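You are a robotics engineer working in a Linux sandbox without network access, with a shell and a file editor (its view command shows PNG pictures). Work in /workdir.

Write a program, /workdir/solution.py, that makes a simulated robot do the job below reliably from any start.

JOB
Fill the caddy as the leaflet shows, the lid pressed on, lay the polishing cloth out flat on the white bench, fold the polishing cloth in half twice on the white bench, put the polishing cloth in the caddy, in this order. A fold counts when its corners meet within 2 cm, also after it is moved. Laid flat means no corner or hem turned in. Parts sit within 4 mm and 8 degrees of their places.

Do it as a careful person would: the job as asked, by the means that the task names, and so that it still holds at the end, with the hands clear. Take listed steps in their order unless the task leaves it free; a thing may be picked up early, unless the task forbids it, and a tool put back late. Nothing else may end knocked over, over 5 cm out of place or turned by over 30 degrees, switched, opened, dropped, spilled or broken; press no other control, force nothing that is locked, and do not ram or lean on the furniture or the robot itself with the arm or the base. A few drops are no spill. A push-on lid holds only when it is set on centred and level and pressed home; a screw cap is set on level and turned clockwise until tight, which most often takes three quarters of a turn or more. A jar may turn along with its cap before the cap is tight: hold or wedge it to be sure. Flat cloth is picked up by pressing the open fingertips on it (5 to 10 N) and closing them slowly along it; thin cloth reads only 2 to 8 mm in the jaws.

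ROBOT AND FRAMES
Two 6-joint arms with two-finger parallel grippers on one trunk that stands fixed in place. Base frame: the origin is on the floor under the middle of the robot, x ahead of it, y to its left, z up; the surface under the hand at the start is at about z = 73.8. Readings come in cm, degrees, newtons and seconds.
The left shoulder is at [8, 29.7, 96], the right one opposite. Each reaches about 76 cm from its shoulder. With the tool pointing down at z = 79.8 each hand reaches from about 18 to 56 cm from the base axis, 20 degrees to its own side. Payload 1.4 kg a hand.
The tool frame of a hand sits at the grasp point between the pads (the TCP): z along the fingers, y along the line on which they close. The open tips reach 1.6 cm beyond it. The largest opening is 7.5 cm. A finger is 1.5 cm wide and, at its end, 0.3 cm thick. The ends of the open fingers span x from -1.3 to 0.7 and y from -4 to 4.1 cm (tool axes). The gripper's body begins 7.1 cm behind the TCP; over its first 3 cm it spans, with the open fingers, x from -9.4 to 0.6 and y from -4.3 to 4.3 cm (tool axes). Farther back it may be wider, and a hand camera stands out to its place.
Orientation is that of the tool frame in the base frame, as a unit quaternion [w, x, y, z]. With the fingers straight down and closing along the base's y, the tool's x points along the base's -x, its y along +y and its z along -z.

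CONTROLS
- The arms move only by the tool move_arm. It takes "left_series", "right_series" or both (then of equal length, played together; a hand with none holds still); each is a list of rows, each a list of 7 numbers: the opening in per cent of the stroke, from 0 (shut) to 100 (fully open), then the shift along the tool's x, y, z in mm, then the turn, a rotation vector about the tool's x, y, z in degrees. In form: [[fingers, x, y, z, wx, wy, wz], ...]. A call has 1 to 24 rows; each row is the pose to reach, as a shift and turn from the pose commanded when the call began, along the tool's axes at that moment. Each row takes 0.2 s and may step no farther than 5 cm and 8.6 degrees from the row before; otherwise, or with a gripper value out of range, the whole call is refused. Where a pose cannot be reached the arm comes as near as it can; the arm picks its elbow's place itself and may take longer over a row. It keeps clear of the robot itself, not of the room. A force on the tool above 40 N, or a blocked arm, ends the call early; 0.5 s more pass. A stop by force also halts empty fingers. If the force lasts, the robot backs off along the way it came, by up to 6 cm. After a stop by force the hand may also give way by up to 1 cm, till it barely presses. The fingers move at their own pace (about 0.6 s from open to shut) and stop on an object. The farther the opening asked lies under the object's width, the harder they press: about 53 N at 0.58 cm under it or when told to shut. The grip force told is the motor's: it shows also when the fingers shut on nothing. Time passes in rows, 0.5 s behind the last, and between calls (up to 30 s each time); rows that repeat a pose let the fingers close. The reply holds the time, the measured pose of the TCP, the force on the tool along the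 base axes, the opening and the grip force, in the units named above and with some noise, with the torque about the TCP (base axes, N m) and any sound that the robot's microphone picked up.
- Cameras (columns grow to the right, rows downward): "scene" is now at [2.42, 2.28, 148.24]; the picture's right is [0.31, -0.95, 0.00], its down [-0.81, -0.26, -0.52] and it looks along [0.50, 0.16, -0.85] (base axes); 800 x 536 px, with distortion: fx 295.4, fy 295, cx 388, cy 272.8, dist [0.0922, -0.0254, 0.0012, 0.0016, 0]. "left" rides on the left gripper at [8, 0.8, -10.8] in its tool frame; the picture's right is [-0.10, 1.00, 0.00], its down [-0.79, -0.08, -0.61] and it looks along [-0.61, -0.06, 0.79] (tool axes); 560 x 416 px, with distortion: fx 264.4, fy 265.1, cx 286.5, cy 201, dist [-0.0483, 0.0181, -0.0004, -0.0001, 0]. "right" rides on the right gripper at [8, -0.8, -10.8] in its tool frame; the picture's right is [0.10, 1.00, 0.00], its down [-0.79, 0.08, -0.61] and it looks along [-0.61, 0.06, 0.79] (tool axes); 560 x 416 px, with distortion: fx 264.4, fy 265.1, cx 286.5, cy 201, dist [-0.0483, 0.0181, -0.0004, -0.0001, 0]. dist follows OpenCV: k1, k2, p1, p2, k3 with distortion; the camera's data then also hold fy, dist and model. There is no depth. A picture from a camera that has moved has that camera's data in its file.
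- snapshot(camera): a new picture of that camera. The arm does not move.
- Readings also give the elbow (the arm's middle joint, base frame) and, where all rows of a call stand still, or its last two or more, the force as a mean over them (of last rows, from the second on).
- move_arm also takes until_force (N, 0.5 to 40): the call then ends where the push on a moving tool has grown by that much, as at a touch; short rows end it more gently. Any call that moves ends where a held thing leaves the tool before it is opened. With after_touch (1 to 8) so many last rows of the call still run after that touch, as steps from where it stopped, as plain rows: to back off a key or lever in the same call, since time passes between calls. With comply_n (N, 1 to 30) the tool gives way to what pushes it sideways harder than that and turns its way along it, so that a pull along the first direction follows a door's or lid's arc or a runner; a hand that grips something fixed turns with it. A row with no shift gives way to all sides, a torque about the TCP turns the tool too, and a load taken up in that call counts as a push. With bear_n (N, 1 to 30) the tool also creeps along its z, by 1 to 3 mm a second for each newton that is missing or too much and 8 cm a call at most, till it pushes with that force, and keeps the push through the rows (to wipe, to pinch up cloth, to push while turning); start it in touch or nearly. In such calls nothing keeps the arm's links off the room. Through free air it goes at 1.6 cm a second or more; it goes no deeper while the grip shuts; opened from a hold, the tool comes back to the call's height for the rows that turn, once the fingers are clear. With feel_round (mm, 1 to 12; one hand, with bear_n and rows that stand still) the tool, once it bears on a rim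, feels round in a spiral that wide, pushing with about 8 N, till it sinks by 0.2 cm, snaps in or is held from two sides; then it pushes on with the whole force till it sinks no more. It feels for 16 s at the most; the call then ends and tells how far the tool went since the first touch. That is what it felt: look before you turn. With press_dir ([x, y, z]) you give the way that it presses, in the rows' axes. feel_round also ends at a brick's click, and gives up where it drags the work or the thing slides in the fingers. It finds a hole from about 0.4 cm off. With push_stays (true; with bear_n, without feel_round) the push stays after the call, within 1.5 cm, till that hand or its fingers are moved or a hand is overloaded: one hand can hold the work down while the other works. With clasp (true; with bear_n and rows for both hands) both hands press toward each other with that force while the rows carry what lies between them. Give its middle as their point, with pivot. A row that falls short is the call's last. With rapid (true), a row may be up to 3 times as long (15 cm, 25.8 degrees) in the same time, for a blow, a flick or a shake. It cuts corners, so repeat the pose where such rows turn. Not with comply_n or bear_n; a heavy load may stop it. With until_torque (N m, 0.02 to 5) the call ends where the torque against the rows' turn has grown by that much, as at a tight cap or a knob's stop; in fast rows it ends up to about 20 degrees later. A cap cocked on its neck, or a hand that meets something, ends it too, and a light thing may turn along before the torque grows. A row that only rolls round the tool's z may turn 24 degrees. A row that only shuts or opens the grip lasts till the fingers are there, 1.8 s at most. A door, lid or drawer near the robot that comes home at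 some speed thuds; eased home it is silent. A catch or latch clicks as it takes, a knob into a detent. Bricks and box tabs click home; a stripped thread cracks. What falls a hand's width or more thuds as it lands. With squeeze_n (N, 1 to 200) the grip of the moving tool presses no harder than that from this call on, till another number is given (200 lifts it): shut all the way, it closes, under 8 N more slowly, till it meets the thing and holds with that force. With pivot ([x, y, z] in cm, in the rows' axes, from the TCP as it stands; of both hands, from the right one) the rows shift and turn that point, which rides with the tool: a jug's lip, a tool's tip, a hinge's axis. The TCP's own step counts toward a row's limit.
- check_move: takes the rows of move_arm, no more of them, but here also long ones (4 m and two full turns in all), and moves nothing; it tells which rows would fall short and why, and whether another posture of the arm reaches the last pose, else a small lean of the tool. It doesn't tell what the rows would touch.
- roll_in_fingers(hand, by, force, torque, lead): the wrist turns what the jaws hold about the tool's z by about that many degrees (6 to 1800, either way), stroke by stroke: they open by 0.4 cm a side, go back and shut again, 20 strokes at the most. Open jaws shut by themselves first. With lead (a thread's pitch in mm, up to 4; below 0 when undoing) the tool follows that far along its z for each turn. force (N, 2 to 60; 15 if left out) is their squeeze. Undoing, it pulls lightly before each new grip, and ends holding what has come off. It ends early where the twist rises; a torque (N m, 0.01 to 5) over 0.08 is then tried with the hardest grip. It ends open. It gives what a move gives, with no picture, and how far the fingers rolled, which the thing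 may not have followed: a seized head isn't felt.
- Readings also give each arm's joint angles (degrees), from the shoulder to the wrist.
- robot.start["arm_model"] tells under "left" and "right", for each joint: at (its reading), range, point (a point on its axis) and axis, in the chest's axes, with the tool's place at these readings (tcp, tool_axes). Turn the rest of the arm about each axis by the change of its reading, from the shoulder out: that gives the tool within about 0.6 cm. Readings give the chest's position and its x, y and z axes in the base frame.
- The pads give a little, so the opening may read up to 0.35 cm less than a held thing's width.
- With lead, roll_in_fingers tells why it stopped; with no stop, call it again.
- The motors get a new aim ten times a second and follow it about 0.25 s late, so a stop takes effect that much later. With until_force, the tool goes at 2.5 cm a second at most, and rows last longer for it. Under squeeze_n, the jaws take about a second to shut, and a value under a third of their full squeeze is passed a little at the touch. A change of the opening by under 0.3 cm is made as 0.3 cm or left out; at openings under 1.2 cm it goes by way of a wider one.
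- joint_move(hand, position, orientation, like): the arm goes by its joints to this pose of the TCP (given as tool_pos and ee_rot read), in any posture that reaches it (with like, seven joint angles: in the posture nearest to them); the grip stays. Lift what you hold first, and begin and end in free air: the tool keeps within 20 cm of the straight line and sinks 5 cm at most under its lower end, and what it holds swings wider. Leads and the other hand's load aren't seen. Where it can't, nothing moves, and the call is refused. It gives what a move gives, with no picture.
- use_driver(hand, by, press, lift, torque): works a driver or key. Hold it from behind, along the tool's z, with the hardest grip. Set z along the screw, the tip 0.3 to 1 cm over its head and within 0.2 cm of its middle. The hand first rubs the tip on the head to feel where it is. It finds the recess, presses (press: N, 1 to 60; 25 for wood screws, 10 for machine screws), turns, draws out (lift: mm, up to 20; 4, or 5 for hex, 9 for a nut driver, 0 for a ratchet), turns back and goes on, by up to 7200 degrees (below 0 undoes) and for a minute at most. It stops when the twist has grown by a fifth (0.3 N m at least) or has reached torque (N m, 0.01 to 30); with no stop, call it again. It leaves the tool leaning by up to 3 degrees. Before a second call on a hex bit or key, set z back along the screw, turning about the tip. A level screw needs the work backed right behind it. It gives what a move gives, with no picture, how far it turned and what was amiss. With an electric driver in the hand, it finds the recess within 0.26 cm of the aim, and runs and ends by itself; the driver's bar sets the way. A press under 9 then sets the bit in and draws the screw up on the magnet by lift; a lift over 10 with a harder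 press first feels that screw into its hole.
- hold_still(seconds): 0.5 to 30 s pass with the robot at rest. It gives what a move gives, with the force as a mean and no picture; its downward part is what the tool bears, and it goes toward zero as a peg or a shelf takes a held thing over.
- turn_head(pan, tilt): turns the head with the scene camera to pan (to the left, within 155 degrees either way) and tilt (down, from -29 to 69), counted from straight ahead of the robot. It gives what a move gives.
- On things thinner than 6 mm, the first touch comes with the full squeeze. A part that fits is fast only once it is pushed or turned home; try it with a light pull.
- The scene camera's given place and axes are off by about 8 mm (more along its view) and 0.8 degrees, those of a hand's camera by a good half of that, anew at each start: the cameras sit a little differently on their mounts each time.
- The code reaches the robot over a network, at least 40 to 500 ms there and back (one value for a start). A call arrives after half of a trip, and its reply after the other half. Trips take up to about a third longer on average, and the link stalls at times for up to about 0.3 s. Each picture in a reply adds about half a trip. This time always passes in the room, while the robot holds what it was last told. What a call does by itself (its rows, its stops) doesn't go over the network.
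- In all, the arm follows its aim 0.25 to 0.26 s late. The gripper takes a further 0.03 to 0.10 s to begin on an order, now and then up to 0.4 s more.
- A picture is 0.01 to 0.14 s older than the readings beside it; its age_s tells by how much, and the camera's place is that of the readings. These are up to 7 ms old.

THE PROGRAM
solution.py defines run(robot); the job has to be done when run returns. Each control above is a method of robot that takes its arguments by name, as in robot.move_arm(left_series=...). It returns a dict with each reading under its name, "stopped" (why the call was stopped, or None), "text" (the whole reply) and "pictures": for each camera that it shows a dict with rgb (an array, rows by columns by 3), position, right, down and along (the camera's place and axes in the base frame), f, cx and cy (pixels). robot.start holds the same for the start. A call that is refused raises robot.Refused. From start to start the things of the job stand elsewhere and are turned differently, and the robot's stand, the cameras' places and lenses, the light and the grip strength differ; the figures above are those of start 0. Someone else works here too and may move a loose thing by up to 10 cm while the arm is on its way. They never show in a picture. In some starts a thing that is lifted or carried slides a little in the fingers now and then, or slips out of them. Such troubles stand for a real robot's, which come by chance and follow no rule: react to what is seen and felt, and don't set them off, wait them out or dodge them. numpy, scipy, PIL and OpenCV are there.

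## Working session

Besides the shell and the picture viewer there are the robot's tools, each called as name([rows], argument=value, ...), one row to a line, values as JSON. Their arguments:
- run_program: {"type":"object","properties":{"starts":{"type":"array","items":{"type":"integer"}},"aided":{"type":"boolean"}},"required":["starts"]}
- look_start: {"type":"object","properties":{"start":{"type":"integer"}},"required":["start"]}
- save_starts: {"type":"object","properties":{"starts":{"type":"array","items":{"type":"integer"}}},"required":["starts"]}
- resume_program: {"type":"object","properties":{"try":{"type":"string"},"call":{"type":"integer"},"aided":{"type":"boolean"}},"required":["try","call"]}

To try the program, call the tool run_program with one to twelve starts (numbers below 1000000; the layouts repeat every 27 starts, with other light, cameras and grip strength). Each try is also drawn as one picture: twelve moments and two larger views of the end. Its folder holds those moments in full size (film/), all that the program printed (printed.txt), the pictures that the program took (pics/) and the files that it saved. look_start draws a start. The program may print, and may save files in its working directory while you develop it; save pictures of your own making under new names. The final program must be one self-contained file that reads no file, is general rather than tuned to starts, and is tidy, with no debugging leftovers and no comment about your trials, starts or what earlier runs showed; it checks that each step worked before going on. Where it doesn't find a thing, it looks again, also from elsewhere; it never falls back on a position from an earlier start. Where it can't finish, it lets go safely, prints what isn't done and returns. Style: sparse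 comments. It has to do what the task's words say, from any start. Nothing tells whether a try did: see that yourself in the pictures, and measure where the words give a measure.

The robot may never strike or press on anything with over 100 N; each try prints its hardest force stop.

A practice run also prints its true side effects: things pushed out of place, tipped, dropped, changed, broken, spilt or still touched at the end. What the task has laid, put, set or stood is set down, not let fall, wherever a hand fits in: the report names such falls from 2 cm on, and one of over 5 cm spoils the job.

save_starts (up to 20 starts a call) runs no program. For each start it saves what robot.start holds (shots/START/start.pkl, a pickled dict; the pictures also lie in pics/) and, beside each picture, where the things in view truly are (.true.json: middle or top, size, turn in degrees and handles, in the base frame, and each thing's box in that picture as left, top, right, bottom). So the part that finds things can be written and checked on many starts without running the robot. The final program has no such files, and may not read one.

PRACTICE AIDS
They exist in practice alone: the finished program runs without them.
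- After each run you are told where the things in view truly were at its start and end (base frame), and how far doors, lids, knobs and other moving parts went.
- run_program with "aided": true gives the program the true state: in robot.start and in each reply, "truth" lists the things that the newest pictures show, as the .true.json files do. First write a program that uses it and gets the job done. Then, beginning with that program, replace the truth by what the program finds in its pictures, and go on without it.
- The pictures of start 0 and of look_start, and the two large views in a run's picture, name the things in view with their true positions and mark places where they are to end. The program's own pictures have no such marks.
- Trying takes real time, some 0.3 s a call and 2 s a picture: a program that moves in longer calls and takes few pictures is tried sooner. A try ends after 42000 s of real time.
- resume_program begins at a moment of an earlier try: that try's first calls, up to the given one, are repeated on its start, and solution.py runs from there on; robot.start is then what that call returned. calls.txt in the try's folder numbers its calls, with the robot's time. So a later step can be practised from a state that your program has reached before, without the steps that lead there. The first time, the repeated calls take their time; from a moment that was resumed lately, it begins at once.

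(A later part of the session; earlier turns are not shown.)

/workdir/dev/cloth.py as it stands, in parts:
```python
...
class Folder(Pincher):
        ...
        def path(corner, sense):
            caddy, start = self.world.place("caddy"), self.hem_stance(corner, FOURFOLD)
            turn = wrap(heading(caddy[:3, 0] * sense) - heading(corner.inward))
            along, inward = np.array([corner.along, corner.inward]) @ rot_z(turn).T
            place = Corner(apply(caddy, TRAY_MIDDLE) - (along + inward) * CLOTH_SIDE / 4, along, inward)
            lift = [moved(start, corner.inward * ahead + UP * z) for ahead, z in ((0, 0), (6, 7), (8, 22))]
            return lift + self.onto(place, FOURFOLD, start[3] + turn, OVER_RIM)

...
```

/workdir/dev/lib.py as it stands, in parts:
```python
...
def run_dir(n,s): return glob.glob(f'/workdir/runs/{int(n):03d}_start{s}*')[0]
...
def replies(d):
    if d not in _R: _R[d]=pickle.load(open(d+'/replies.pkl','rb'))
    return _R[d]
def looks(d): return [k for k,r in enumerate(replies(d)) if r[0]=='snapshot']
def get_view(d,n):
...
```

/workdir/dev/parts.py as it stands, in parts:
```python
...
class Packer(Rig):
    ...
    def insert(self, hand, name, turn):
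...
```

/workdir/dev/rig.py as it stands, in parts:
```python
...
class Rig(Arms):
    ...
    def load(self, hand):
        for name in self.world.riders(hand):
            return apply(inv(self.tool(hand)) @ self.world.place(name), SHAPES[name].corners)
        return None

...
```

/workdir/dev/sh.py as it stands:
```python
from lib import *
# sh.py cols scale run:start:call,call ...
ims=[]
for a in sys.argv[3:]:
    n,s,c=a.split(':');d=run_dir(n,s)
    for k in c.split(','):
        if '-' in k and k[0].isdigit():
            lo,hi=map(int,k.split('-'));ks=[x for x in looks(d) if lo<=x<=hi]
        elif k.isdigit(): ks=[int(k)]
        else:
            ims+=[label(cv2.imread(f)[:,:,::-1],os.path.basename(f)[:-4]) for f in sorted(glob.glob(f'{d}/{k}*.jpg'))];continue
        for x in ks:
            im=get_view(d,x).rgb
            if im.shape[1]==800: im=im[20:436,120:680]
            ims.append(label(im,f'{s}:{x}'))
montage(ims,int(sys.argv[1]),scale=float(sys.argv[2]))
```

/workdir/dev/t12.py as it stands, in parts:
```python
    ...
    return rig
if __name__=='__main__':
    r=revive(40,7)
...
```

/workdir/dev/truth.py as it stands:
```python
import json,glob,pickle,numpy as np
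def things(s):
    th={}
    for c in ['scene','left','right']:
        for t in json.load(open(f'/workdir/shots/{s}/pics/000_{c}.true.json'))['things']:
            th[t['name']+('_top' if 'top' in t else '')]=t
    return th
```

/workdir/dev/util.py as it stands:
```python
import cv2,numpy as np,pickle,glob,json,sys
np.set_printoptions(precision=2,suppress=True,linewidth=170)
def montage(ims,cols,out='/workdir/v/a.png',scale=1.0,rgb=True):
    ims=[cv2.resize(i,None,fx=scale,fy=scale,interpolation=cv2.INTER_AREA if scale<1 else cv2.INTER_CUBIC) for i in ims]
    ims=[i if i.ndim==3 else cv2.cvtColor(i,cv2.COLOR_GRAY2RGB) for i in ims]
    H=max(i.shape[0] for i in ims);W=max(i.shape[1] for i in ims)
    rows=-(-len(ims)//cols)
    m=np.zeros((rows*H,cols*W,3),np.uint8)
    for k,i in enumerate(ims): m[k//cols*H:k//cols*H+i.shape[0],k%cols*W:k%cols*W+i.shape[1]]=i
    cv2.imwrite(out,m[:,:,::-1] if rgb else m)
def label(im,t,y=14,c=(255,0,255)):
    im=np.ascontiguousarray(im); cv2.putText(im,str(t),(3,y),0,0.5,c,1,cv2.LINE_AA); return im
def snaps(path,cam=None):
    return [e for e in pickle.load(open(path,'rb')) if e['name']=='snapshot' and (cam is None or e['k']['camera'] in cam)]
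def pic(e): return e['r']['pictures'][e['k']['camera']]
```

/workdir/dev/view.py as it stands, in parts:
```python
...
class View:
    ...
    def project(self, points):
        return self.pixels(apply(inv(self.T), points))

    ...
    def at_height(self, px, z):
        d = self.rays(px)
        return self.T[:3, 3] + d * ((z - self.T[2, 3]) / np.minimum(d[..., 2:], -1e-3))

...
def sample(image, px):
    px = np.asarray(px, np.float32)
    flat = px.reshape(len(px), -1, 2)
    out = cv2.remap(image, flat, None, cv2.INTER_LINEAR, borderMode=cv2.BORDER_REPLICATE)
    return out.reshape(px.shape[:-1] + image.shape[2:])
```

View /workdir/v/a.png

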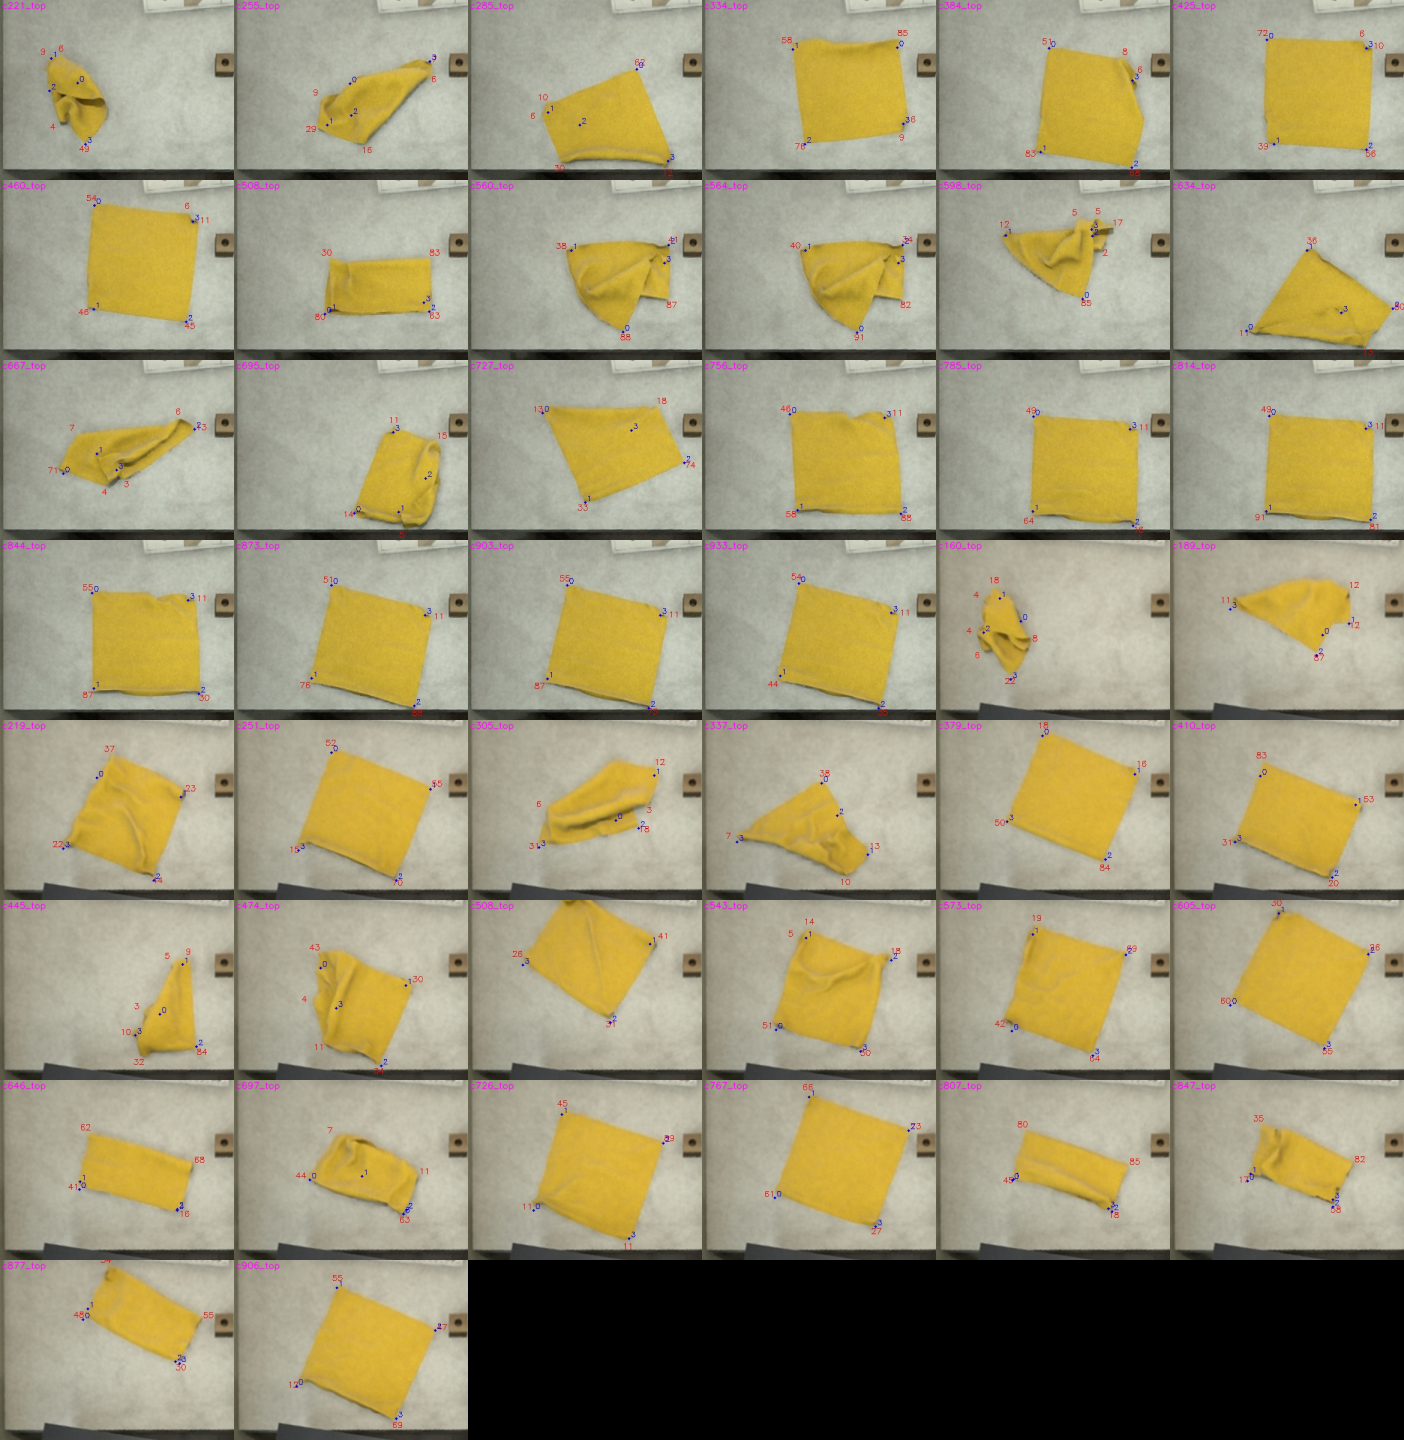

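```bash
cd /workdir && dev/lg 46 4 750 935 'follow\|route\| obs \|touch\|STAGE\| inf \|^ ' 190 | awk '/ hold /{h=$0; next} {if(h){print h; h=""} print}' | head -50; echo; dev/lg 46 0 215 450 'follow\|route\| obs \|touch\|STAGE\| inf \|^ \| hold ' 190 | head -50
```

```text
756 1486s CLOTH 0 area 0.92 flaw 1.48 [-1.5 -1. -1.9 0.1] 1.30 1.50 open 0.93 [-0. 0.1 0.5 1.2] 
756 1486s hold 2.76 0.09 l [ 5.5 25.1] 0.58 r [ 4.5 54.1] 0.88
764 1502s pinch right 0.22 [82.82 12. 0. ]
771 1516s pinch left 0.26 [-97.18 0. 0. ]
773 1521s stretch 28.80 26.61
775 1523s lay -2.89 l [40 26]>[ 1 26] roll -85>-75 tilt 0 bank 0 lean 0 r [40 53]>[ 1 53] roll 64>30 tilt 12 bank 0 lean 0
785 1551s CLOTH 0 area 0.93 flaw 1.65 [-1.3 -0.7 -2.1 -0.1] 1.80 1.30 open 0.93 [0.2 0. 0. 1.2] 
785 1551s hold 1.76 0.16 l [ 3.9 25.8] 0.64 r [ 1.6 54. ] 0.53
792 1567s pinch left 0.24 [-100.04 12. 0. ]
799 1580s pinch right 0.24 [79.96 12. 0. ]
802 1586s stretch 29.78 27.51
804 1588s lay -2.76 l [40 26]>[ 1 26] roll -85>-76 tilt 12 bank 0 lean 0 r [40 54]>[ 1 54] roll 64>30 tilt 12 bank 0 lean 0
814 1616s CLOTH 0 area 0.93 flaw 1.68 [-2.1 -0.7 -2.2 0.2] 1.80 1.30 open 0.93 [0.2 0.1 0. 1.2] 
814 1616s hold 2.74 0.09 l [ 4.6 25.4] 0.91 r [ 2.1 54.4] 0.81
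821 1633s pinch left 0.26 [-100.29 0. 0. ]
829 1646s pinch right 0.24 [79.71 12. 0. ]
832 1653s stretch 30.55 27.88
834 1654s lay -2.82 l [40 25]>[ 1 25] roll -85>-76 tilt 0 bank 0 lean 0 r [40 54]>[ 1 54] roll 64>30 tilt 12 bank 0 lean 0
844 1687s CLOTH 0 area 0.93 flaw 1.64 [-2.1 -0.9 -1.6 0.4] 1.30 1.20 open 0.94 [0.1 0.3 0. 1.2] 
844 1687s hold 1.90 0.09 l [ 5.3 24.8] 0.87 r [ 4.7 54.2] 0.48
851 1704s pinch left 0.26 [-96.4 0. 0. ]
859 1718s pinch right 0.24 [83.6 12. 0. ]
861 1724s stretch 29.29 27.53
863 1725s lay -1.85 l [43 26]>[ 5 20] roll -94>-102 tilt 0 bank 0 lean 0 r [38 54]>[ 0 48] roll 54>14 tilt 12 bank 0 lean 0
873 1754s CLOTH 0 area 0.93 flaw 1.64 [-2.1 -0.7 -2.1 0.4] 1.80 1.30 open 0.93 [0.3 0. 0. 1.2] 
873 1754s hold 1.99 0.10 l [ 7.7 20.1] 0.76 r [ 0.6 48.7] 0.88
881 1770s pinch right 0.24 [70.76 12. 0. ]
888 1784s pinch left 0.26 [-109.24 0. 0. ]
891 1792s stretch 30.84 28.08
893 1793s lay -1.78 l [44 26]>[ 5 19] roll -95>-102 tilt 0 bank 0 lean 0 r [38 54]>[ 0 48] roll 54>14 tilt 12 bank 0 lean 0
903 1821s CLOTH 0 area 0.93 flaw 1.70 [-2.2 -0.6 -1.9 0.3] 1.90 1.40 open 0.94 [ 0.3 -0. -0. 1.2] 
903 1821s hold 1.11 0.10 l [ 7.7 20.5] 0.87 r [ 1. 49.1] 0.73
910 1840s pinch left 0.26 [-108.45 0. 0. ]
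918 1853s pinch right 0.24 [71.55 12. 0. ]
921 1860s stretch 30.73 28.20
923 1862s lay -1.77 l [44 26]>[ 5 19] roll -95>-102 tilt 0 bank 0 lean 0 r [38 55]>[ 0 48] roll 54>14 tilt 12 bank 0 lean 0
933 1890s CLOTH 0 area 0.93 flaw 1.83 [-2.4 -0.6 -1.9 0.3] 1.90 1.40 open 0.93 [0.2 0. 0.1 1.2] 

219 384s CLOTH 0 area 0.77 flaw 4.97 open 0.78 
227 403s pinch right 0.25 [77.55 24. 0. ]
236 419s pinch left 0.25 [-82.45 0. 0. ]
240 426s stretch 28.84 26.46
242 427s lay 0.19 l [42 28]>[10 16] roll -72>-100 tilt 0 bank 0 lean 0 r [33 54]>[ 0 42] roll 57>26 tilt 46 bank 0 lean 0
251 459s CLOTH 0 area 0.92 flaw 2.06 [-2.2 0.1 -2.7 -0.7] 0.80 1.70 open 0.93 [0.1 0.1 0.1 0.1] 
259 477s pinch right 0.18 [76.31 35. 0. ]
267 492s ! {'stopped': 'stopped in row 3 (left hand): the held thing left the tool; the commanded pose is now the measure
268 493s pinch left 0.00 [-83.69 0. 0. ]
278 508s pinch left 0.00 [-83.69 0. 0. ]
288 522s pinch left 0.18 [-83.69 0. 0. ]
289 527s ! {'stopped': 'stopped in row 20 (left hand): the held thing left the tool; the commanded pose is now the measur
290 528s stretch 26.93 26.94
294 535s lay 0.74 r [ 4 18]>[35 55] roll -49>-11 tilt 35 bank 0 lean 9
305 593s CLOTH 0 area 0.54 flaw 9.92 open 0.53 
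313 611s pinch left 0.22 [-43.15 0. 0. ]
321 626s pinch right 0.25 [76.85 35. 0. ]
326 634s stretch 36.72 34.90
328 635s lay 6.69 l [45 22]>[12 10] roll -78>-108 tilt -24 bank 0 lean 0 r [33 55]>[ 0 43] roll 78>46 tilt 46 bank 0 lean 0
337 662s CLOTH 0 area 0.52 flaw 17.07 open 0.55 
346 682s pinch left 0.00 [-98.94 12. 0. ]
355 693s pinch left 0.18 [-98.94 12. 0. ]
362 706s pinch right 0.22 [41.06 24. 0. ]
367 714s stretch 27.72 25.31
369 715s lay 1.24 l [ 2 17]>[42 32] roll -88>-48 tilt 0 bank 0 lean 17 r [-7 42]>[33 56] roll -22>19 tilt 24 bank 0 lean 15
379 747s CLOTH 0 area 0.92 flaw 1.98 [-2.6 -0.2 -1.8 -0.6] 1.10 0.70 open 0.93 [0.1 0.6 0.1 0.1] 
387 763s pinch right 0.22 [74.84 12. 0. ]
396 779s pinch left 0.25 [-85.16 0. 0. ]
399 786s stretch 30.18 27.15
401 786s lay 0.79 l [42 28]>[10 16] roll -72>-100 tilt 0 bank 0 lean 0 r [33 54]>[ 0 42] roll 58>26 tilt 46 bank 0 lean 0
410 814s CLOTH 0 area 0.77 flaw 5.28 open 0.79 
419 833s pinch left 0.18 [-84.77 0. 0. ]
427 847s pinch right 0.32 [55.23 24. 0. ]
430 854s stretch 30.65 28.56
432 854s lay 8.01 l [ 5 10]>[42 24] roll -134>-96 tilt 0 bank 0 lean 9 r [-5 38]>[32 51] roll -61>-25 tilt 12 bank 0 lean 30
435 872s ! {'stopped': 'stopped in row 7 (left hand): the held thing left the tool; the commanded pose is now the measure
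445 894s CLOTH 0 area 0.33 flaw 19.53 open 0.34 
```

```bash
cd /workdir && python - <<'E'
import sys; sys.path.insert(0,'dev')
from lib import *
d=run_dir(46,4)
print([ (k,replies(d)[k][1]['camera']) for k in looks(d) if 780<k<860])
d=run_dir(46,0)
print([ (k,replies(d)[k][1]['camera']) for k in looks(d) if 250<k<290 or 378<k<400])
E
grep -h "polishing" -A3 runs/046_start4/*.txt | head; python - <<'E'
import pickle
R=pickle.load(open('/workdir/runs/046_start4/replies.pkl','rb'))
for n,k,r in R[::-1]:
    t=r.get('truth')
    if t:
        for x in (t['things'] if isinstance(t,dict) else t):
            if 'cloth' in x['name']: print(x); raise SystemExit
E
```

```text
[(785, 'scene'), (787, 'left'), (794, 'right'), (803, 'left'), (814, 'scene'), (816, 'left'), (823, 'right'), (833, 'left'), (844, 'scene'), (846, 'left'), (853, 'right')]
[(251, 'scene'), (253, 'right'), (262, 'left'), (273, 'left'), (282, 'left'), (379, 'scene'), (381, 'right'), (390, 'left')]
{'name': 'polishing cloth', 'centre': [42.3, -3.3, 74.2], 'corners': [[59.4, -7.8, 74.7], [52.3, 1.1, 74.2], [23.5, -5.2, 73.3], [29.0, -10.2, 73.6]], 'top_z': 76.6, 'own_corners': [[38.5, -2.2, 73.7], [23.5, -5.2, 73.3], [44.3, -8.2, 73.3], [58.0, -5.0, 73.5]], 'lies_open': 0.51}
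```

```bash
cd /workdir && python dev/sh.py 3 0.85 46:4:787,794,803,816,823,833 46:0:253,262,273,381,390
```

```text
(no output)
```

View /workdir/v/a.png

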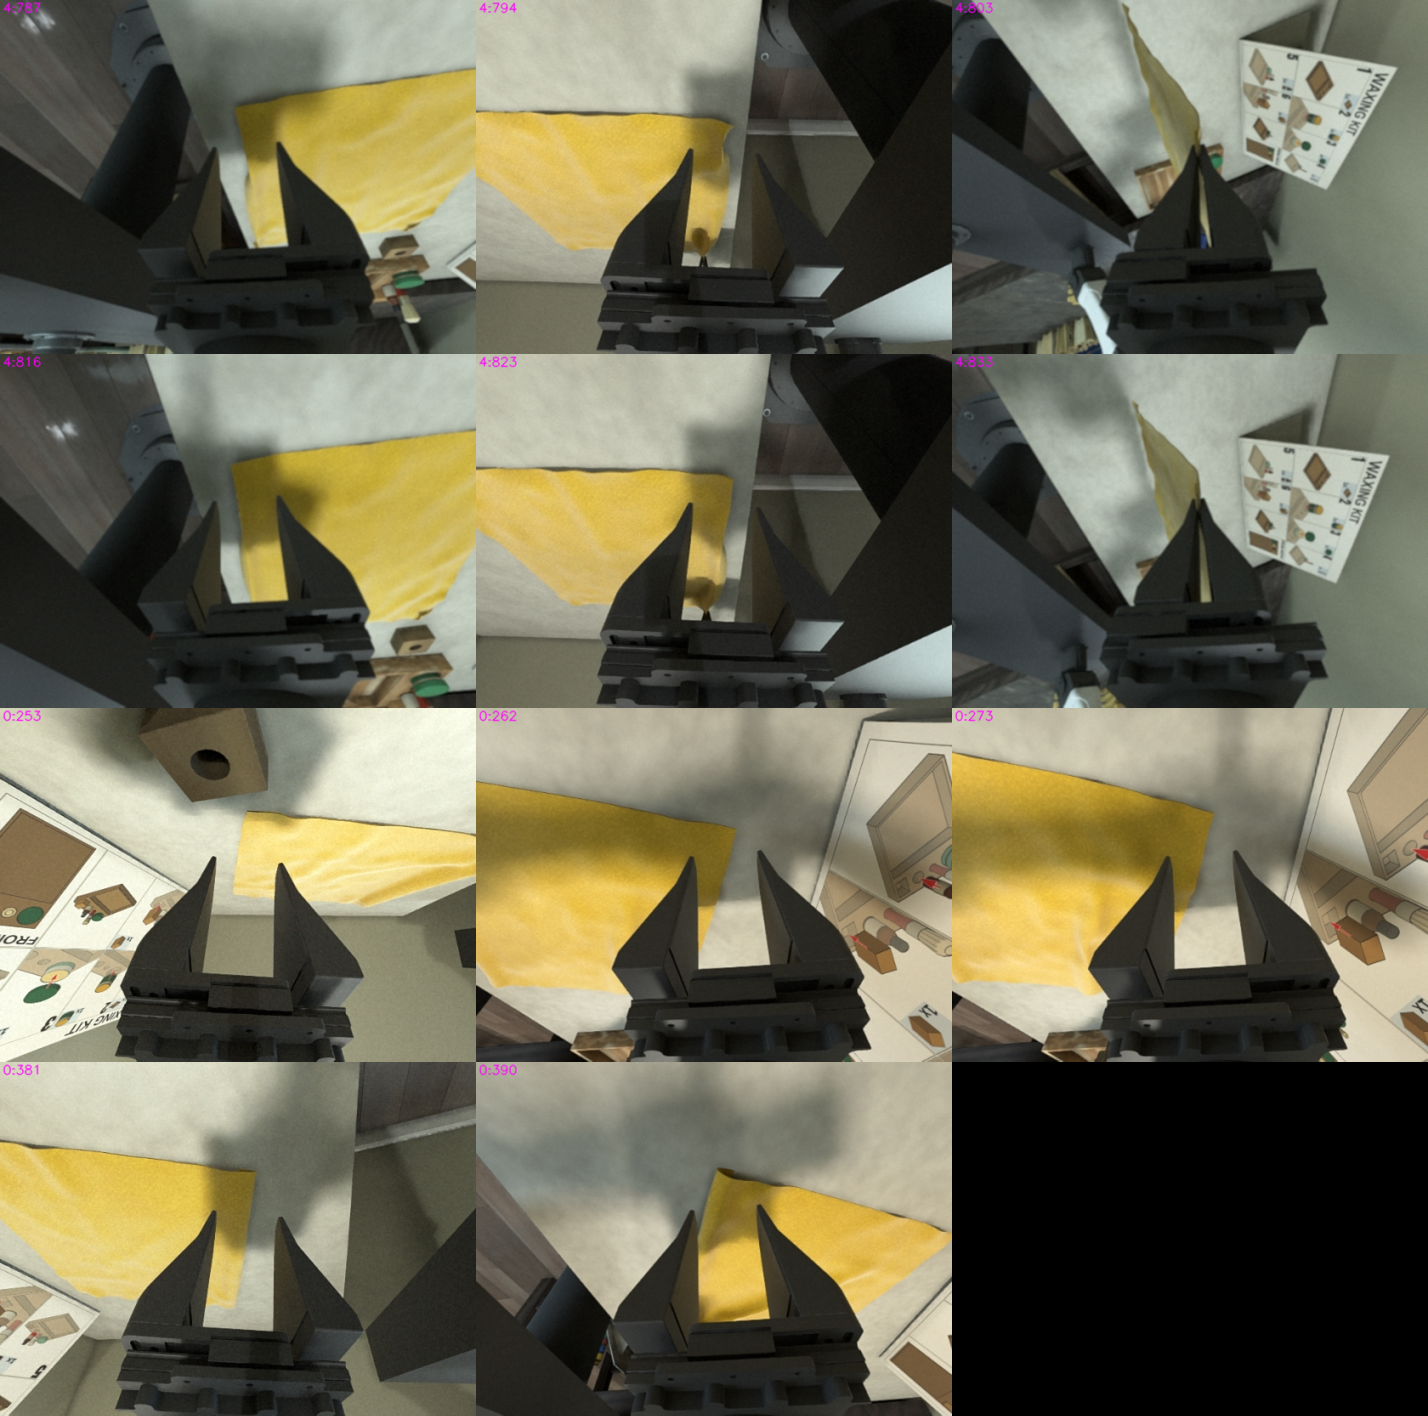

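```bash
cd /workdir && ls -la --time-style=full-iso dev/*.txt dev/e?.py dev/c?.py dev/h?.py | awk '{print $5,$6,substr($7,1,5),$9}'; ls -d --time-style=full-iso -l runs/* | awk '{print substr($7,1,5),$9}' | sed 's/runs\///' | awk '{split($2,a,"_"); if(a[1]!=p){printf "%s %s; ", $1, $2}; p=a[1]}'; echo; cat dev/cloth_hang.txt | head -120
```

```text
404 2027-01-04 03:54 dev/c1.py
1238 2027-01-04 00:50 dev/c2.py
2101 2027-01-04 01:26 dev/c3.py
1187 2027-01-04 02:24 dev/c4.py
1126 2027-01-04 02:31 dev/c5.py
17213 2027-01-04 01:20 dev/cloth_flip.txt
16260 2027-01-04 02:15 dev/cloth_hang.txt
1021 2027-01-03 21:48 dev/e1.py
1881 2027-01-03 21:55 dev/e2.py
386 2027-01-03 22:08 dev/e3.py
5150 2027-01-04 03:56 dev/e4.py
1180 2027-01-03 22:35 dev/h1.py
1148 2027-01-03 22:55 dev/h2.py
1008 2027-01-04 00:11 dev/h3.py
1901 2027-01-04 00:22 dev/hands_old.txt
21:44 003_start0; 21:49 005_start0; 21:56 006_start3; 22:07 007_start17; 22:08 008_start26; 22:18 009_start3; 22:20 010_start3; 22:26 011_start3; 22:33 012_start3; 22:37 013_start3; 22:44 014_start3; 22:55 015_start6; 23:02 016_start6; 23:06 017_start6; 23:11 018_start6; 23:24 019_start6; 23:40 020_start6; 23:46 021_start6; 23:50 022_start6; 23:53 023_start6; 23:55 024_start6; 00:00 025_start6; 00:03 026_start6; 00:07 027_start6; 00:49 028_start7; 00:57 029_start7; 01:05 030_start7; 01:19 031_start7; 01:25 032_start7; 01:50 033_start7; 02:19 034_start7; 02:23 035_start7; 02:27 036_start7; 02:30 037_start7; 02:34 038_start7; 02:41 039_start7; 02:46 040_start7; 02:53 041_start7; 03:08 042_start7; 03:10 043_start7; 03:47 044_start0; 03:55 045_start7; 04:57 046_start0; 


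# ---------------------------------------------------------------- laying out and folding

HANG = 37.0
INSET = (1.6, 6.0, 0.6)
TRAIL = ((-14, 18), (-13, 15), (-5, 11), (2, 4), (4.5, 1.8), (6, 1.2))


class Folder(Pincher):
    def __init__(self, robot):
        super().__init__(robot)
        self.stance, self.released = {}, []

    # Seeing

    def see_cloth(self):
        """The cloth's outline on the bench, from the head."""
        zone = self.bench @ pose(p=[-12, 0, 0.1])
        self.park(watch=plane_grid(zone @ pose(p=[0, 16, 0]), (22, 30), 4).reshape(-1, 3))
        pan, tilt = self.state["head pan, tilt"]
        for turn in (0, 15, -15):
            if turn:
                self.read(self.robot.turn_head(pan=pan + turn, tilt=tilt))
            view = self.look()
            for name in ("caddy", "stand"):
                if name not in self.world.on or self.observe(view, name, 0.6) < 0.35:
                    self.track(view, name)
            bare = ~view.hull(apply(inv(view.T) @ self.world.place("caddy"), SHAPES["caddy"].corners), 2)
            outline = Outline(view, zone, (27, 49), bare)
            if outline.area > 30:
                self.heap = heap_points(view, self.bench, bare)
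                return outline
        raise Trouble("the cloth wasn't found")

    def close_look(self, hand, point):
        view = self.look(hand)
        for name in ("caddy", "stand"):
            if name in self.world.on and self.in_sight(view, name) > 0.7:
                self.observe(view, name, 0.65)
        outline = Outline(view, pose(self.bench[:3, :3], self.grounded(point) + UP * 0.15), (20, 20), ~self.cover(view, "bench"))
        dbg("close", self, view, outline)
        return outline

    def grounded(self, point):
        return np.r_[point[:2], self.world.level]

    def crowding(self, points):
        """How badly cloth at these points would lie."""
        inside = apply(inv(self.bench), points)[:, 0].min() + BENCH_HALF[0]
        return (max(0, 4.5 - self.distance(points + UP, ["cloth"]).min()) / 1.5) ** 2 + max(0, 2.5 - inside) ** 2

    def find_site(self):
        """Where to lay the cloth so that each hand reaches two corners; x is the way from the robot."""
        def cost(T):
            total = self.crowding(apply(T, square)) + (heading(T[:3, 0]) / 70) ** 2
            for hand in HANDS:
                corners = apply(T, np.array([[-1, SIDE[hand], 0], [1, SIDE[hand], 0]]) * 13.5)
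                far = norm((corners - arm_root(hand)) * LEVEL)
                wall = BENCH_HALF[1] - apply(inv(self.bench), corners)[:, 1]
                total += (np.maximum([(far - 50) / 9, (far - 66) / 1.5, (28 - far) / 4, (16 - wall) / 5], 0) ** 2).sum()
            return total

        square = plane_grid(pose(), [CLOTH_SIDE / 2] * 2, CLOTH_SIDE / 10).reshape(-1, 3)
        spots = plane_grid(pose(p=[-13, 19, 0]), (6, 12), 1.5).reshape(-1, 3)
        return min((self.bench @ pose(rot_z(turn), spot) for spot in spots for turn in range(-30, 111, 10)), key=cost)

    # Laying out

    def take(self, hand, stance, find, inward, opening, force, height=5.5, lead=1.5):
        """Pinches the cloth where a close look shows it to be. Gives the stance used."""
        self.hover(hand, stance, opening, height)
        for attempt in range(3):
            found = find(self.close_look(hand, stance[:3]))
            if found is None:
                raise Slip("the cloth wasn't where it had been seen")
            found = moved(found, inward * 0.35 * attempt)
            if self.pinch(hand, found, force + 2 * attempt, inward * lead):
                return found
            self.jaws(hand, opening)
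            self.carry({hand: [moved(found, UP * height)]})
        raise Slip("the cloth wasn't gripped")

    def take_tip(self, hand, stance, tip):
        def find(outline):
            point = outline.tip(tip.point, tip.inward)
            if point is not None:
                return moved(stance, (point - tip.point) * LEVEL)
            return stance if outline.share(stance[:3] + BALL)[1] > 0.3 else None

        self.take(hand, stance, find, tip.inward, 4.0, 5)

    def lift_ways(self, tips, middle):
        """Ways from tips of the cloth up to over the site. Two hands close across the line between them."""
        between = np.mean([tip.point for tip in tips.values()], 0)
        turn = wrap(heading(self.site[:3, 1]) - heading(tips["left"].point - between)) if len(tips) == 2 else 0.0
        stages = ((between, 0, 0), (0.5 * (between + middle), 20, 0.3),
                  (self.site[:3, 3], HANG + 7 * (len(tips) == 1), 1), (self.site[:3, 3], 1, 1))
        ways = {}
        for hand, tip in tips.items():
            along = unit(between - tip.point) if len(tips) == 2 else tip.inward
            bite = tip.inward * 0.3 + along * 0.7 if tip.square > 0.3 and len(tips) == 2 else tip.inward * 1.5
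            ways[hand] = [np.r_[self.grounded(at) + UP * height + rot_z(share * turn) @ (tip.point + bite - between),
                                heading(along) + share * turn] for at, height, share in stages]
        return ways

    def best_hold(self, outline, luck):
        """The tips to lift the cloth by: best of all two free corners with a straight hem between them."""
        tips = [tip for tip in outline.vertices() if apply(inv(self.bench), tip.point + tip.inward * 1.9)[0] > 0.5 - BENCH_HALF[0]]
        worth = {}
        for tip in tips:
            before = [square for point, square in self.released if norm((point - tip.point) * LEVEL) < 7]
            tip.square = max([tip.square] + [0.6 * square for square in before])
            worth[tip] = tip.square - 0.3 * bool(before) + luck()
        holds = [(worth[tip] - 0.7, {hand: tip}) for tip in tips for hand in HANDS]
        for a, b in itertools.permutations(tips, 2):
            span = norm(a.point - b.point) / CLOTH_SIDE
            if span > 0.4:
                hem = min(span, 1) * (0.5 + max(a.square, b.square)) / (1 + (outline.bulge(a, b) / 1.5) ** 2)
                holds.append((worth[a] + worth[b] + (hem if span < 1.07 else -1.0), {"left": a, "right": b}))
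```

```bash
cd /workdir && sed -n '/# Folding/,$p' dev/cloth_hang.txt | grep -v dbg | cut -c1-170; for r in 32 33; do ls runs/0${r}_start7*/ | tr '\n' ' ' | cut -c1-400; dev/lg $r 7 0 2000 'follow\|route\| obs \|touch\|STAGE\| inf \|^ \| hold \|lay ' 170 | head -32; done
```

```text
    # Folding

    def take_side(self, hand, stance, ends, opening, force):
        """Pinches at the stance, gone along with the two corners of a side to where a close look shows them."""
        def find(outline):
            found = [outline.corner(end, (along * sign, inward)) for end, sign in zip(ends, (1, -1))]
            if None in found:
                return None
            (a, _), (b, _) = found
            turn = rot_z(heading(b - a) - heading(along))
            return moved(stance, ((a + b) / 2 + turn @ (stance[:3] - middle) - stance[:3]) * LEVEL)

        along, middle = unit(ends[1] - ends[0]), ends.mean(0)
        inward = left_of(along)
        return self.take(hand, stance, find, inward, opening, force, 9.0, 0.0)

    def trail_ways(self, starts, way, place, turn):
        """Ways that lift the cloth by a crease and draw it out, crease first, over the place."""
        middle = np.mean([start[:3] for start in starts.values()], 0)
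        way = rot_z(turn) @ way
        return {hand: [start, moved(start, UP * 18)]
                + [np.r_[place + rot_z(turn) @ (start[:3] - middle) + way * ahead + UP * z, start[3] + turn] for ahead, z in TRAIL]
                for hand, start in starts.items()}

    def fold(self, outline, sides):
        """Lifts the cloth by its middle line, so that the halves hang together. Gives the crease's side."""
        box = outline.box()
        best = (np.inf,)
        for out in np.vstack([box[1], -box[1]]):
            if sides and out @ sides[0] > -0.7:
                continue
            for team in [{hand: out} for hand in HANDS] if sides else [{"left": out, "right": -out}]:
                ends = {hand: box_side(*box, side) for hand, side in team.items()}
                starts = {hand: np.r_[self.grounded(ends[hand].mean(0)) - side * INSET[len(sides)], heading(-side)]
                          for hand, side in team.items()}
                for way in (left_of(out), -left_of(out)):
                    turn = wrap(heading(self.site[:3, 0]) - heading(way), 90)
                    cost, ways = self.choose(self.trail_ways(starts, way, self.site[:3, 3], turn), 8, flip=0.5)
                    if cost < best[0]:
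                        best = (cost, ways, ends, [rot_z(turn) @ side for side in sides + [way]])
        if np.isinf(best[0]):
            raise OutOfReach("the cloth lies badly for folding")
        cost, ways, ends, creases = best
        for hand, way in ways.items():
            self.take_side(hand, way[0], ends[hand], 3.6, 8)
        self.carry({hand: way[1:2] for hand, way in ways.items()})
        self.carry({hand: way[2:] for hand, way in ways.items()}, 1.5)
        self.let_go({hand: way[-1] for hand, way in ways.items()}, 3.6)
        return creases

    def stow(self, outline, sides):
        """Carries the folded cloth by its last crease and draws it out flat in the tray."""
        box = outline.box()
        out = max(np.vstack([box[1], -box[1]]), key=lambda side: side @ sides[1])
        ends = box_side(*box, out)
        start = np.r_[self.grounded(ends.mean(0)) - out * INSET[2], heading(out) + 90]

        def path(hand, quarter):
            caddy = self.world.place("caddy")
            turn = wrap(heading(caddy[:3, 0]) + 90 * quarter - heading(out))
            way = self.trail_ways({hand: start}, out, apply(caddy, TRAY_MIDDLE), turn)[hand]
            return [start, moved(start, UP * 28), moved(way[2], UP * 10)] + way[2:]

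        cost, ways, quarter = min(((*self.choose({hand: path(hand, quarter)}, 16), quarter)
                                   for hand in HANDS for quarter in range(4)), key=lambda plan: plan[0])
        if ways is None:
            raise OutOfReach("the folded cloth can't be brought to the caddy")
        (hand, way), = ways.items()
        self.take_side(hand, way[0], ends, 5.0, 8)
        self.carry({hand: way[1:3]}, free=True)
        view = self.look(hand)
        if not self.see_seat(view, None) and not self.track(view, "caddy"):
            self.track(self.look(), "caddy")
        way[:, :3] = np.array(path(hand, quarter))[:, :3]
        self.carry({hand: way[2:]}, 1.2)
        self.let_go({hand: way[-1]}, 4.0)

    def put_down(self):
        """After a mishap: lowers what the hands hold of the cloth onto the bench."""
        hands = [hand for hand in HANDS if self.has_cloth(hand)]
        if hands:
            self.carry({hand: [np.r_[self.grounded(self.stance[hand]) + UP * 1.5, self.stance[hand][3:]]] for hand in hands})
            self.let_go({hand: self.stance[hand] for hand in hands})

    def pack_cloth(self):
        """Takes the cloth on, step by step, from whatever state it is seen in."""
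        sides, lays, astray, dice = [], 0, False, np.random.default_rng(0)
        for _ in range(40):
            outline = self.see_cloth()
            while sides and outline.flaw(sides) > 1:
                sides.pop()
            self.site = self.find_site()
            try:
                if astray or (not sides and outline.flaw(sides) > 1 + 0.03 * lays):
                    sides, lays, astray = [], lays + 1, False
                    self.spread(outline, lambda: dice.normal(0, 0.03 * min(lays, 10)))
                elif len(sides) < 2:
                    sides = self.fold(outline, sides)
                else:
                    return self.stow(outline, sides)
            except Slip as slip:
                astray = isinstance(slip, OutOfReach)
                self.put_down()
        raise Trouble("the cloth isn't folded")


class OutOfReach(Slip):
    pass
c003_top.jpg c040_top.jpg c044_top.jpg c048_top.jpg calls.txt film film.png k006.jpg k016.jpg k042.jpg k046.jpg log.txt p024.jpg p025.jpg p028.jpg p029.jpg p032.jpg p033.jpg p035.jpg p036.jpg pics printed.txt replies.pkl solution.py state_s3.pkl state_s40.pkl state_s44.pkl state_s48.pkl 
3 570s CLOTH 0 area 0.96 flaw 0.85 [29.1 29.1] 1.20 0.80 open 0.97 
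6 582s corner [-1.17 0.43] [-2.1 -1.3]
14 593s pinch left 0.70 [-99.12 0. ]
16 596s corner [-0.61 2.03] [-0.33 0.66]
22 606s pinch right 0.18 [80.88 24. ]
24 608s peek left [27.1 28. 18.2] [26.9 26.8 6.8]
25 608s peek right [19.1 52.1 18. ] [18.5 54.1 5. ]
28 616s peek left [31.9 25.4 1.2] [23.7 19.7 1. ]
29 616s peek right [23.2 48.8 1.4] [11.2 46.8 1.3]
32 618s peek left [32. 25. 1.3] [23.7 19.6 1.2]
33 618s peek right [23. 49.3 1. ] [11.2 46.7 1.3]
36 620s FOLDED [[-12.6, 14.5, 1.0], [-12.0, -14.4, 1.3], [-13.0, -13.3, 1.1], [-9.6, 15.3, 1.2]] MEET pairs [3.11 1.49] all 29.8
40 631s CLOTH 1 area 0.51 flaw 0.61 [15. 29.7] 1.30 0.80 open 0.51 MEET pairs [3.11 1.49] all 29.8
42 638s corner None [-0.21 -0.26]
42 638s SLIP the cloth wasn't where it had been seen
44 642s CLOTH 1 area 0.51 flaw 0.61 [15. 29.7] 1.30 0.80 open 0.51 MEET pairs [3.11 1.49] all 29.8
46 648s corner None [-0.26 -0.22]
46 648s SLIP the cloth wasn't where it had been seen
48 653s CLOTH 1 area 0.51 flaw 0.59 [15. 29.7] 1.20 0.80 open 0.51 MEET pairs [3.11 1.49] all 29.8
48 653s Traceback (most recent call last):
KeyError: 'enough'

c651_top.jpg calls.txt film film.png log.txt p014.jpg p041.jpg p069.jpg p098.jpg p126.jpg p153.jpg p178.jpg p205.jpg p232.jpg p258.jpg p284.jpg p313.jpg p340.jpg p367.jpg p394.jpg p422.jpg p448.jpg p475.jpg p502.jpg p528.jpg p553.jpg p578.jpg p605.jpg p633.jpg pics printed.txt replies.pkl solution.py state_s651.pkl 
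14 589s T l 5 4 step tilt 0 len 28.7 off 0.4 gap 0.21 shut [ 1.93 -1.39] up [ 2.41 -1.78] MIS 0.6
41 620s T r 5 4 step tilt 12 len 28.8 off 0.4 gap 0.21 shut [ 2.45 -2.63] up [ 2.21 -3.26] MIS -1.1
69 652s T l 5 4 7 tilt 0 len 28.9 off 0.0 gap 0.18 shut [ 1.57 -1.65] up [ 2.24 -2.51] MIS -0.3
98 682s T r 5 4 7 tilt 12 len 27.7 off 0.3 gap 0.26 shut [ 1.6 -2.42] up [ 1.43 -3.18] MIS -1.8
126 713s T l 5 8 20 tilt 0 len 28.9 off 0.2 gap 0.18 shut [ 1.68 -1.58] up [ 2.38 -2.2 ] MIS 0.2
153 741s T r 5 8 20 tilt 12 len 26.3 off -0.2 gap 0.26 shut [ 0.39 -2.02] up [ 0.46 -2.8 ] MIS -2.3
178 767s T l 3.60 4 step tilt 0 len 28.5 off 0.7 gap 0.18 shut [ 1.85 -1.05] up [ 2.94 -1.37] MIS 1.6
205 794s T r 3.60 4 step tilt 12 len 26.2 off -0.1 gap 0.21 shut [-0.16 -1.56] up [-0.56 -2.34] MIS -2.9
232 825s T l 4.30 4 step tilt 0 len 28.5 off 0.4 gap 0.18 shut [ 1.73 -1.13] up [ 2.36 -1.65] MIS 0.7
258 854s T r 4.30 4 step tilt 0 len 26.0 off -0.4 gap 0.21 shut [-0.08 -1.78] up [-0.42 -2.5 ] MIS -2.9
284 884s T l 6 4 step tilt 0 len 29.0 off 0.6 gap 0.23 shut [ 3.66 -2.92] up [ 4.25 -3.81] MIS 0.4
313 933s T r 6 4 step tilt 12 len 27.1 off -0.0 gap 0.31 shut [ 2.34 -6.37] up [ 2.4 -6.03] MIS -3.6
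340 960s T l 3.60 4 7 tilt 0 len 26.4 off 0.2 gap 0.26 shut [ 0.65 -1.78] up [ 1.19 -2.62] MIS -1.4
367 988s T r 3.60 4 7 tilt 12 len 26.4 off 0.2 gap 0.23 shut [ 0.96 -1.26] up [ 1.72 -1.74] MIS -0.0
394 1018s T l 4.30 8 step tilt 0 len 22.7 off 0.2 gap 0.34 shut [ 1.78 -1.78] up [ 2.69 -2.58] MIS 0.1
422 1056s T r 4.30 8 step tilt 12 len 25.4 off -0.0 gap 0.21 shut [ 1.48 -1.45] up [ 1.7 -1.94] MIS -0.2
448 1083s T l 4.30 2 7 tilt 0 len 25.2 off 0.1 gap 0.26 shut [ 0.05 -0.99] up [ 0.45 -1.81] MIS -1.4
475 1111s T r 4.30 2 7 tilt 12 len 24.2 off -0.2 gap 0.31 shut [ 2.1 -1.11] up [ 2.19 -1.49] MIS 0.7
502 1149s T l 3.00 4 step tilt 0 len 23.3 off -0.3 gap 0.00 shut [ 0.47 -0.03] up [ 0.4 -0.1] MIS 0.3
528 1176s T r 3.00 4 step tilt 12 len 24.1 off -0.3 gap 0.21 shut [ 0.8 -0.99] up [ 0.78 -1.06] MIS -0.3
553 1204s T l 5 4 step tilt 0 len 22.2 off 0.6 gap 0.21 shut [ 1.06 -1.09] up [ 0.8 -1.5] MIS -0.7
575 1231s ! {'stopped': 'stopped in row 10 (right hand): the held thing left the tool; the commanded pose is now the measu
578 1232s T r 5 4 step tilt 12 len 25.9 off -0.3 gap 0.26 shut [ 0.84 -2.25] up [ 1.33 -2.27] MIS -0.9
605 1261s T l 3.60 8 20 tilt 0 len 23.2 off 0.2 gap 0.21 shut [ 0.88 -2.08] up [ 1.03 -2.6 ] MIS -1.6
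633 1290s T r 3.60 8 20 tilt 12 len 25.3 off 0.3 gap 0.21 shut [ 1.29 -1.06] up [ 1.6 -1.31] MIS 0.3
651 1316s CLOTH 0 area 0.79 flaw 6.78 [29.3 23.6] 1.00 0.80 open 0.79 
```

```bash
cd /workdir && cat > dev/t13.py <<'E'
from lib import *
# rectified peek views with true corners
def peeks(runs=((46,(0,3,4,8,10,11,14,15)),)):
    for n,S in runs:
        for s in S:
            d=run_dir(n,s)
            for k in looks(d):
                p=replies(d)[k][2].get('peek')
                if p: yield s,k,get_view(d,k),p
if __name__=='__main__':
    ims=[]
    for s,k,v,(tag,pt,al,inw,P) in peeks():
        if tag!=sys.argv[1]: continue
        lv=v.info['bench'][2,3]
        a,b=np.meshgrid(np.arange(-3,8,1/16),np.arange(-3,8,1/16))
        G=np.r_[pt[:2],lv+0.4]+a[...,None]*al+b[...,None]*inw
        im=sample(v.rgb,v.project(G))
        for p in P:
            q=v.at_height(v.project(p),lv+0.4)-pt
            cv2.circle(im,(int((q@al+3)*16),int((q@inw+3)*16)),2,(0,0,255),-1)
        ims.append(label(im,f'{s}:{k}'))
    print(len(ims));montage(ims[:int(sys.argv[2])],8,scale=1)
E
python dev/t13.py f1 56
```

```text
70
```

View /workdir/v/a.png

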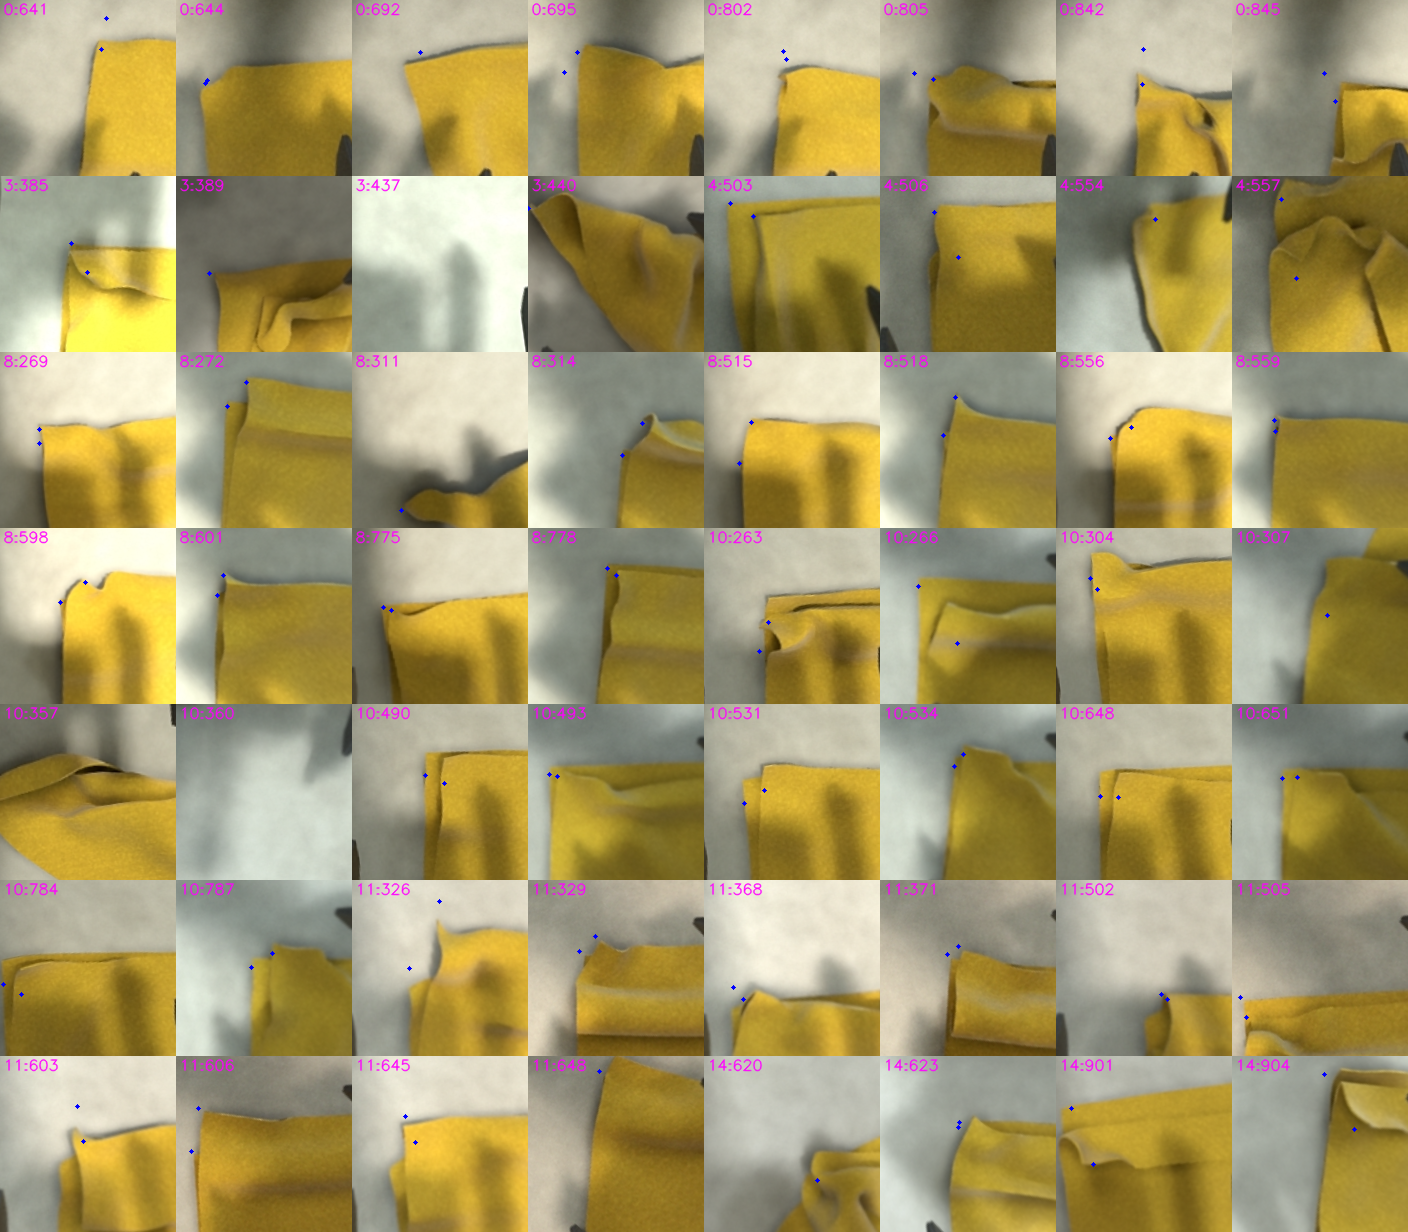

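```bash
cd /workdir && python dev/sh.py 9 0.42 46:15:c 46:3:c 46:14:c 46:11:c
```

```text
(no output)
```

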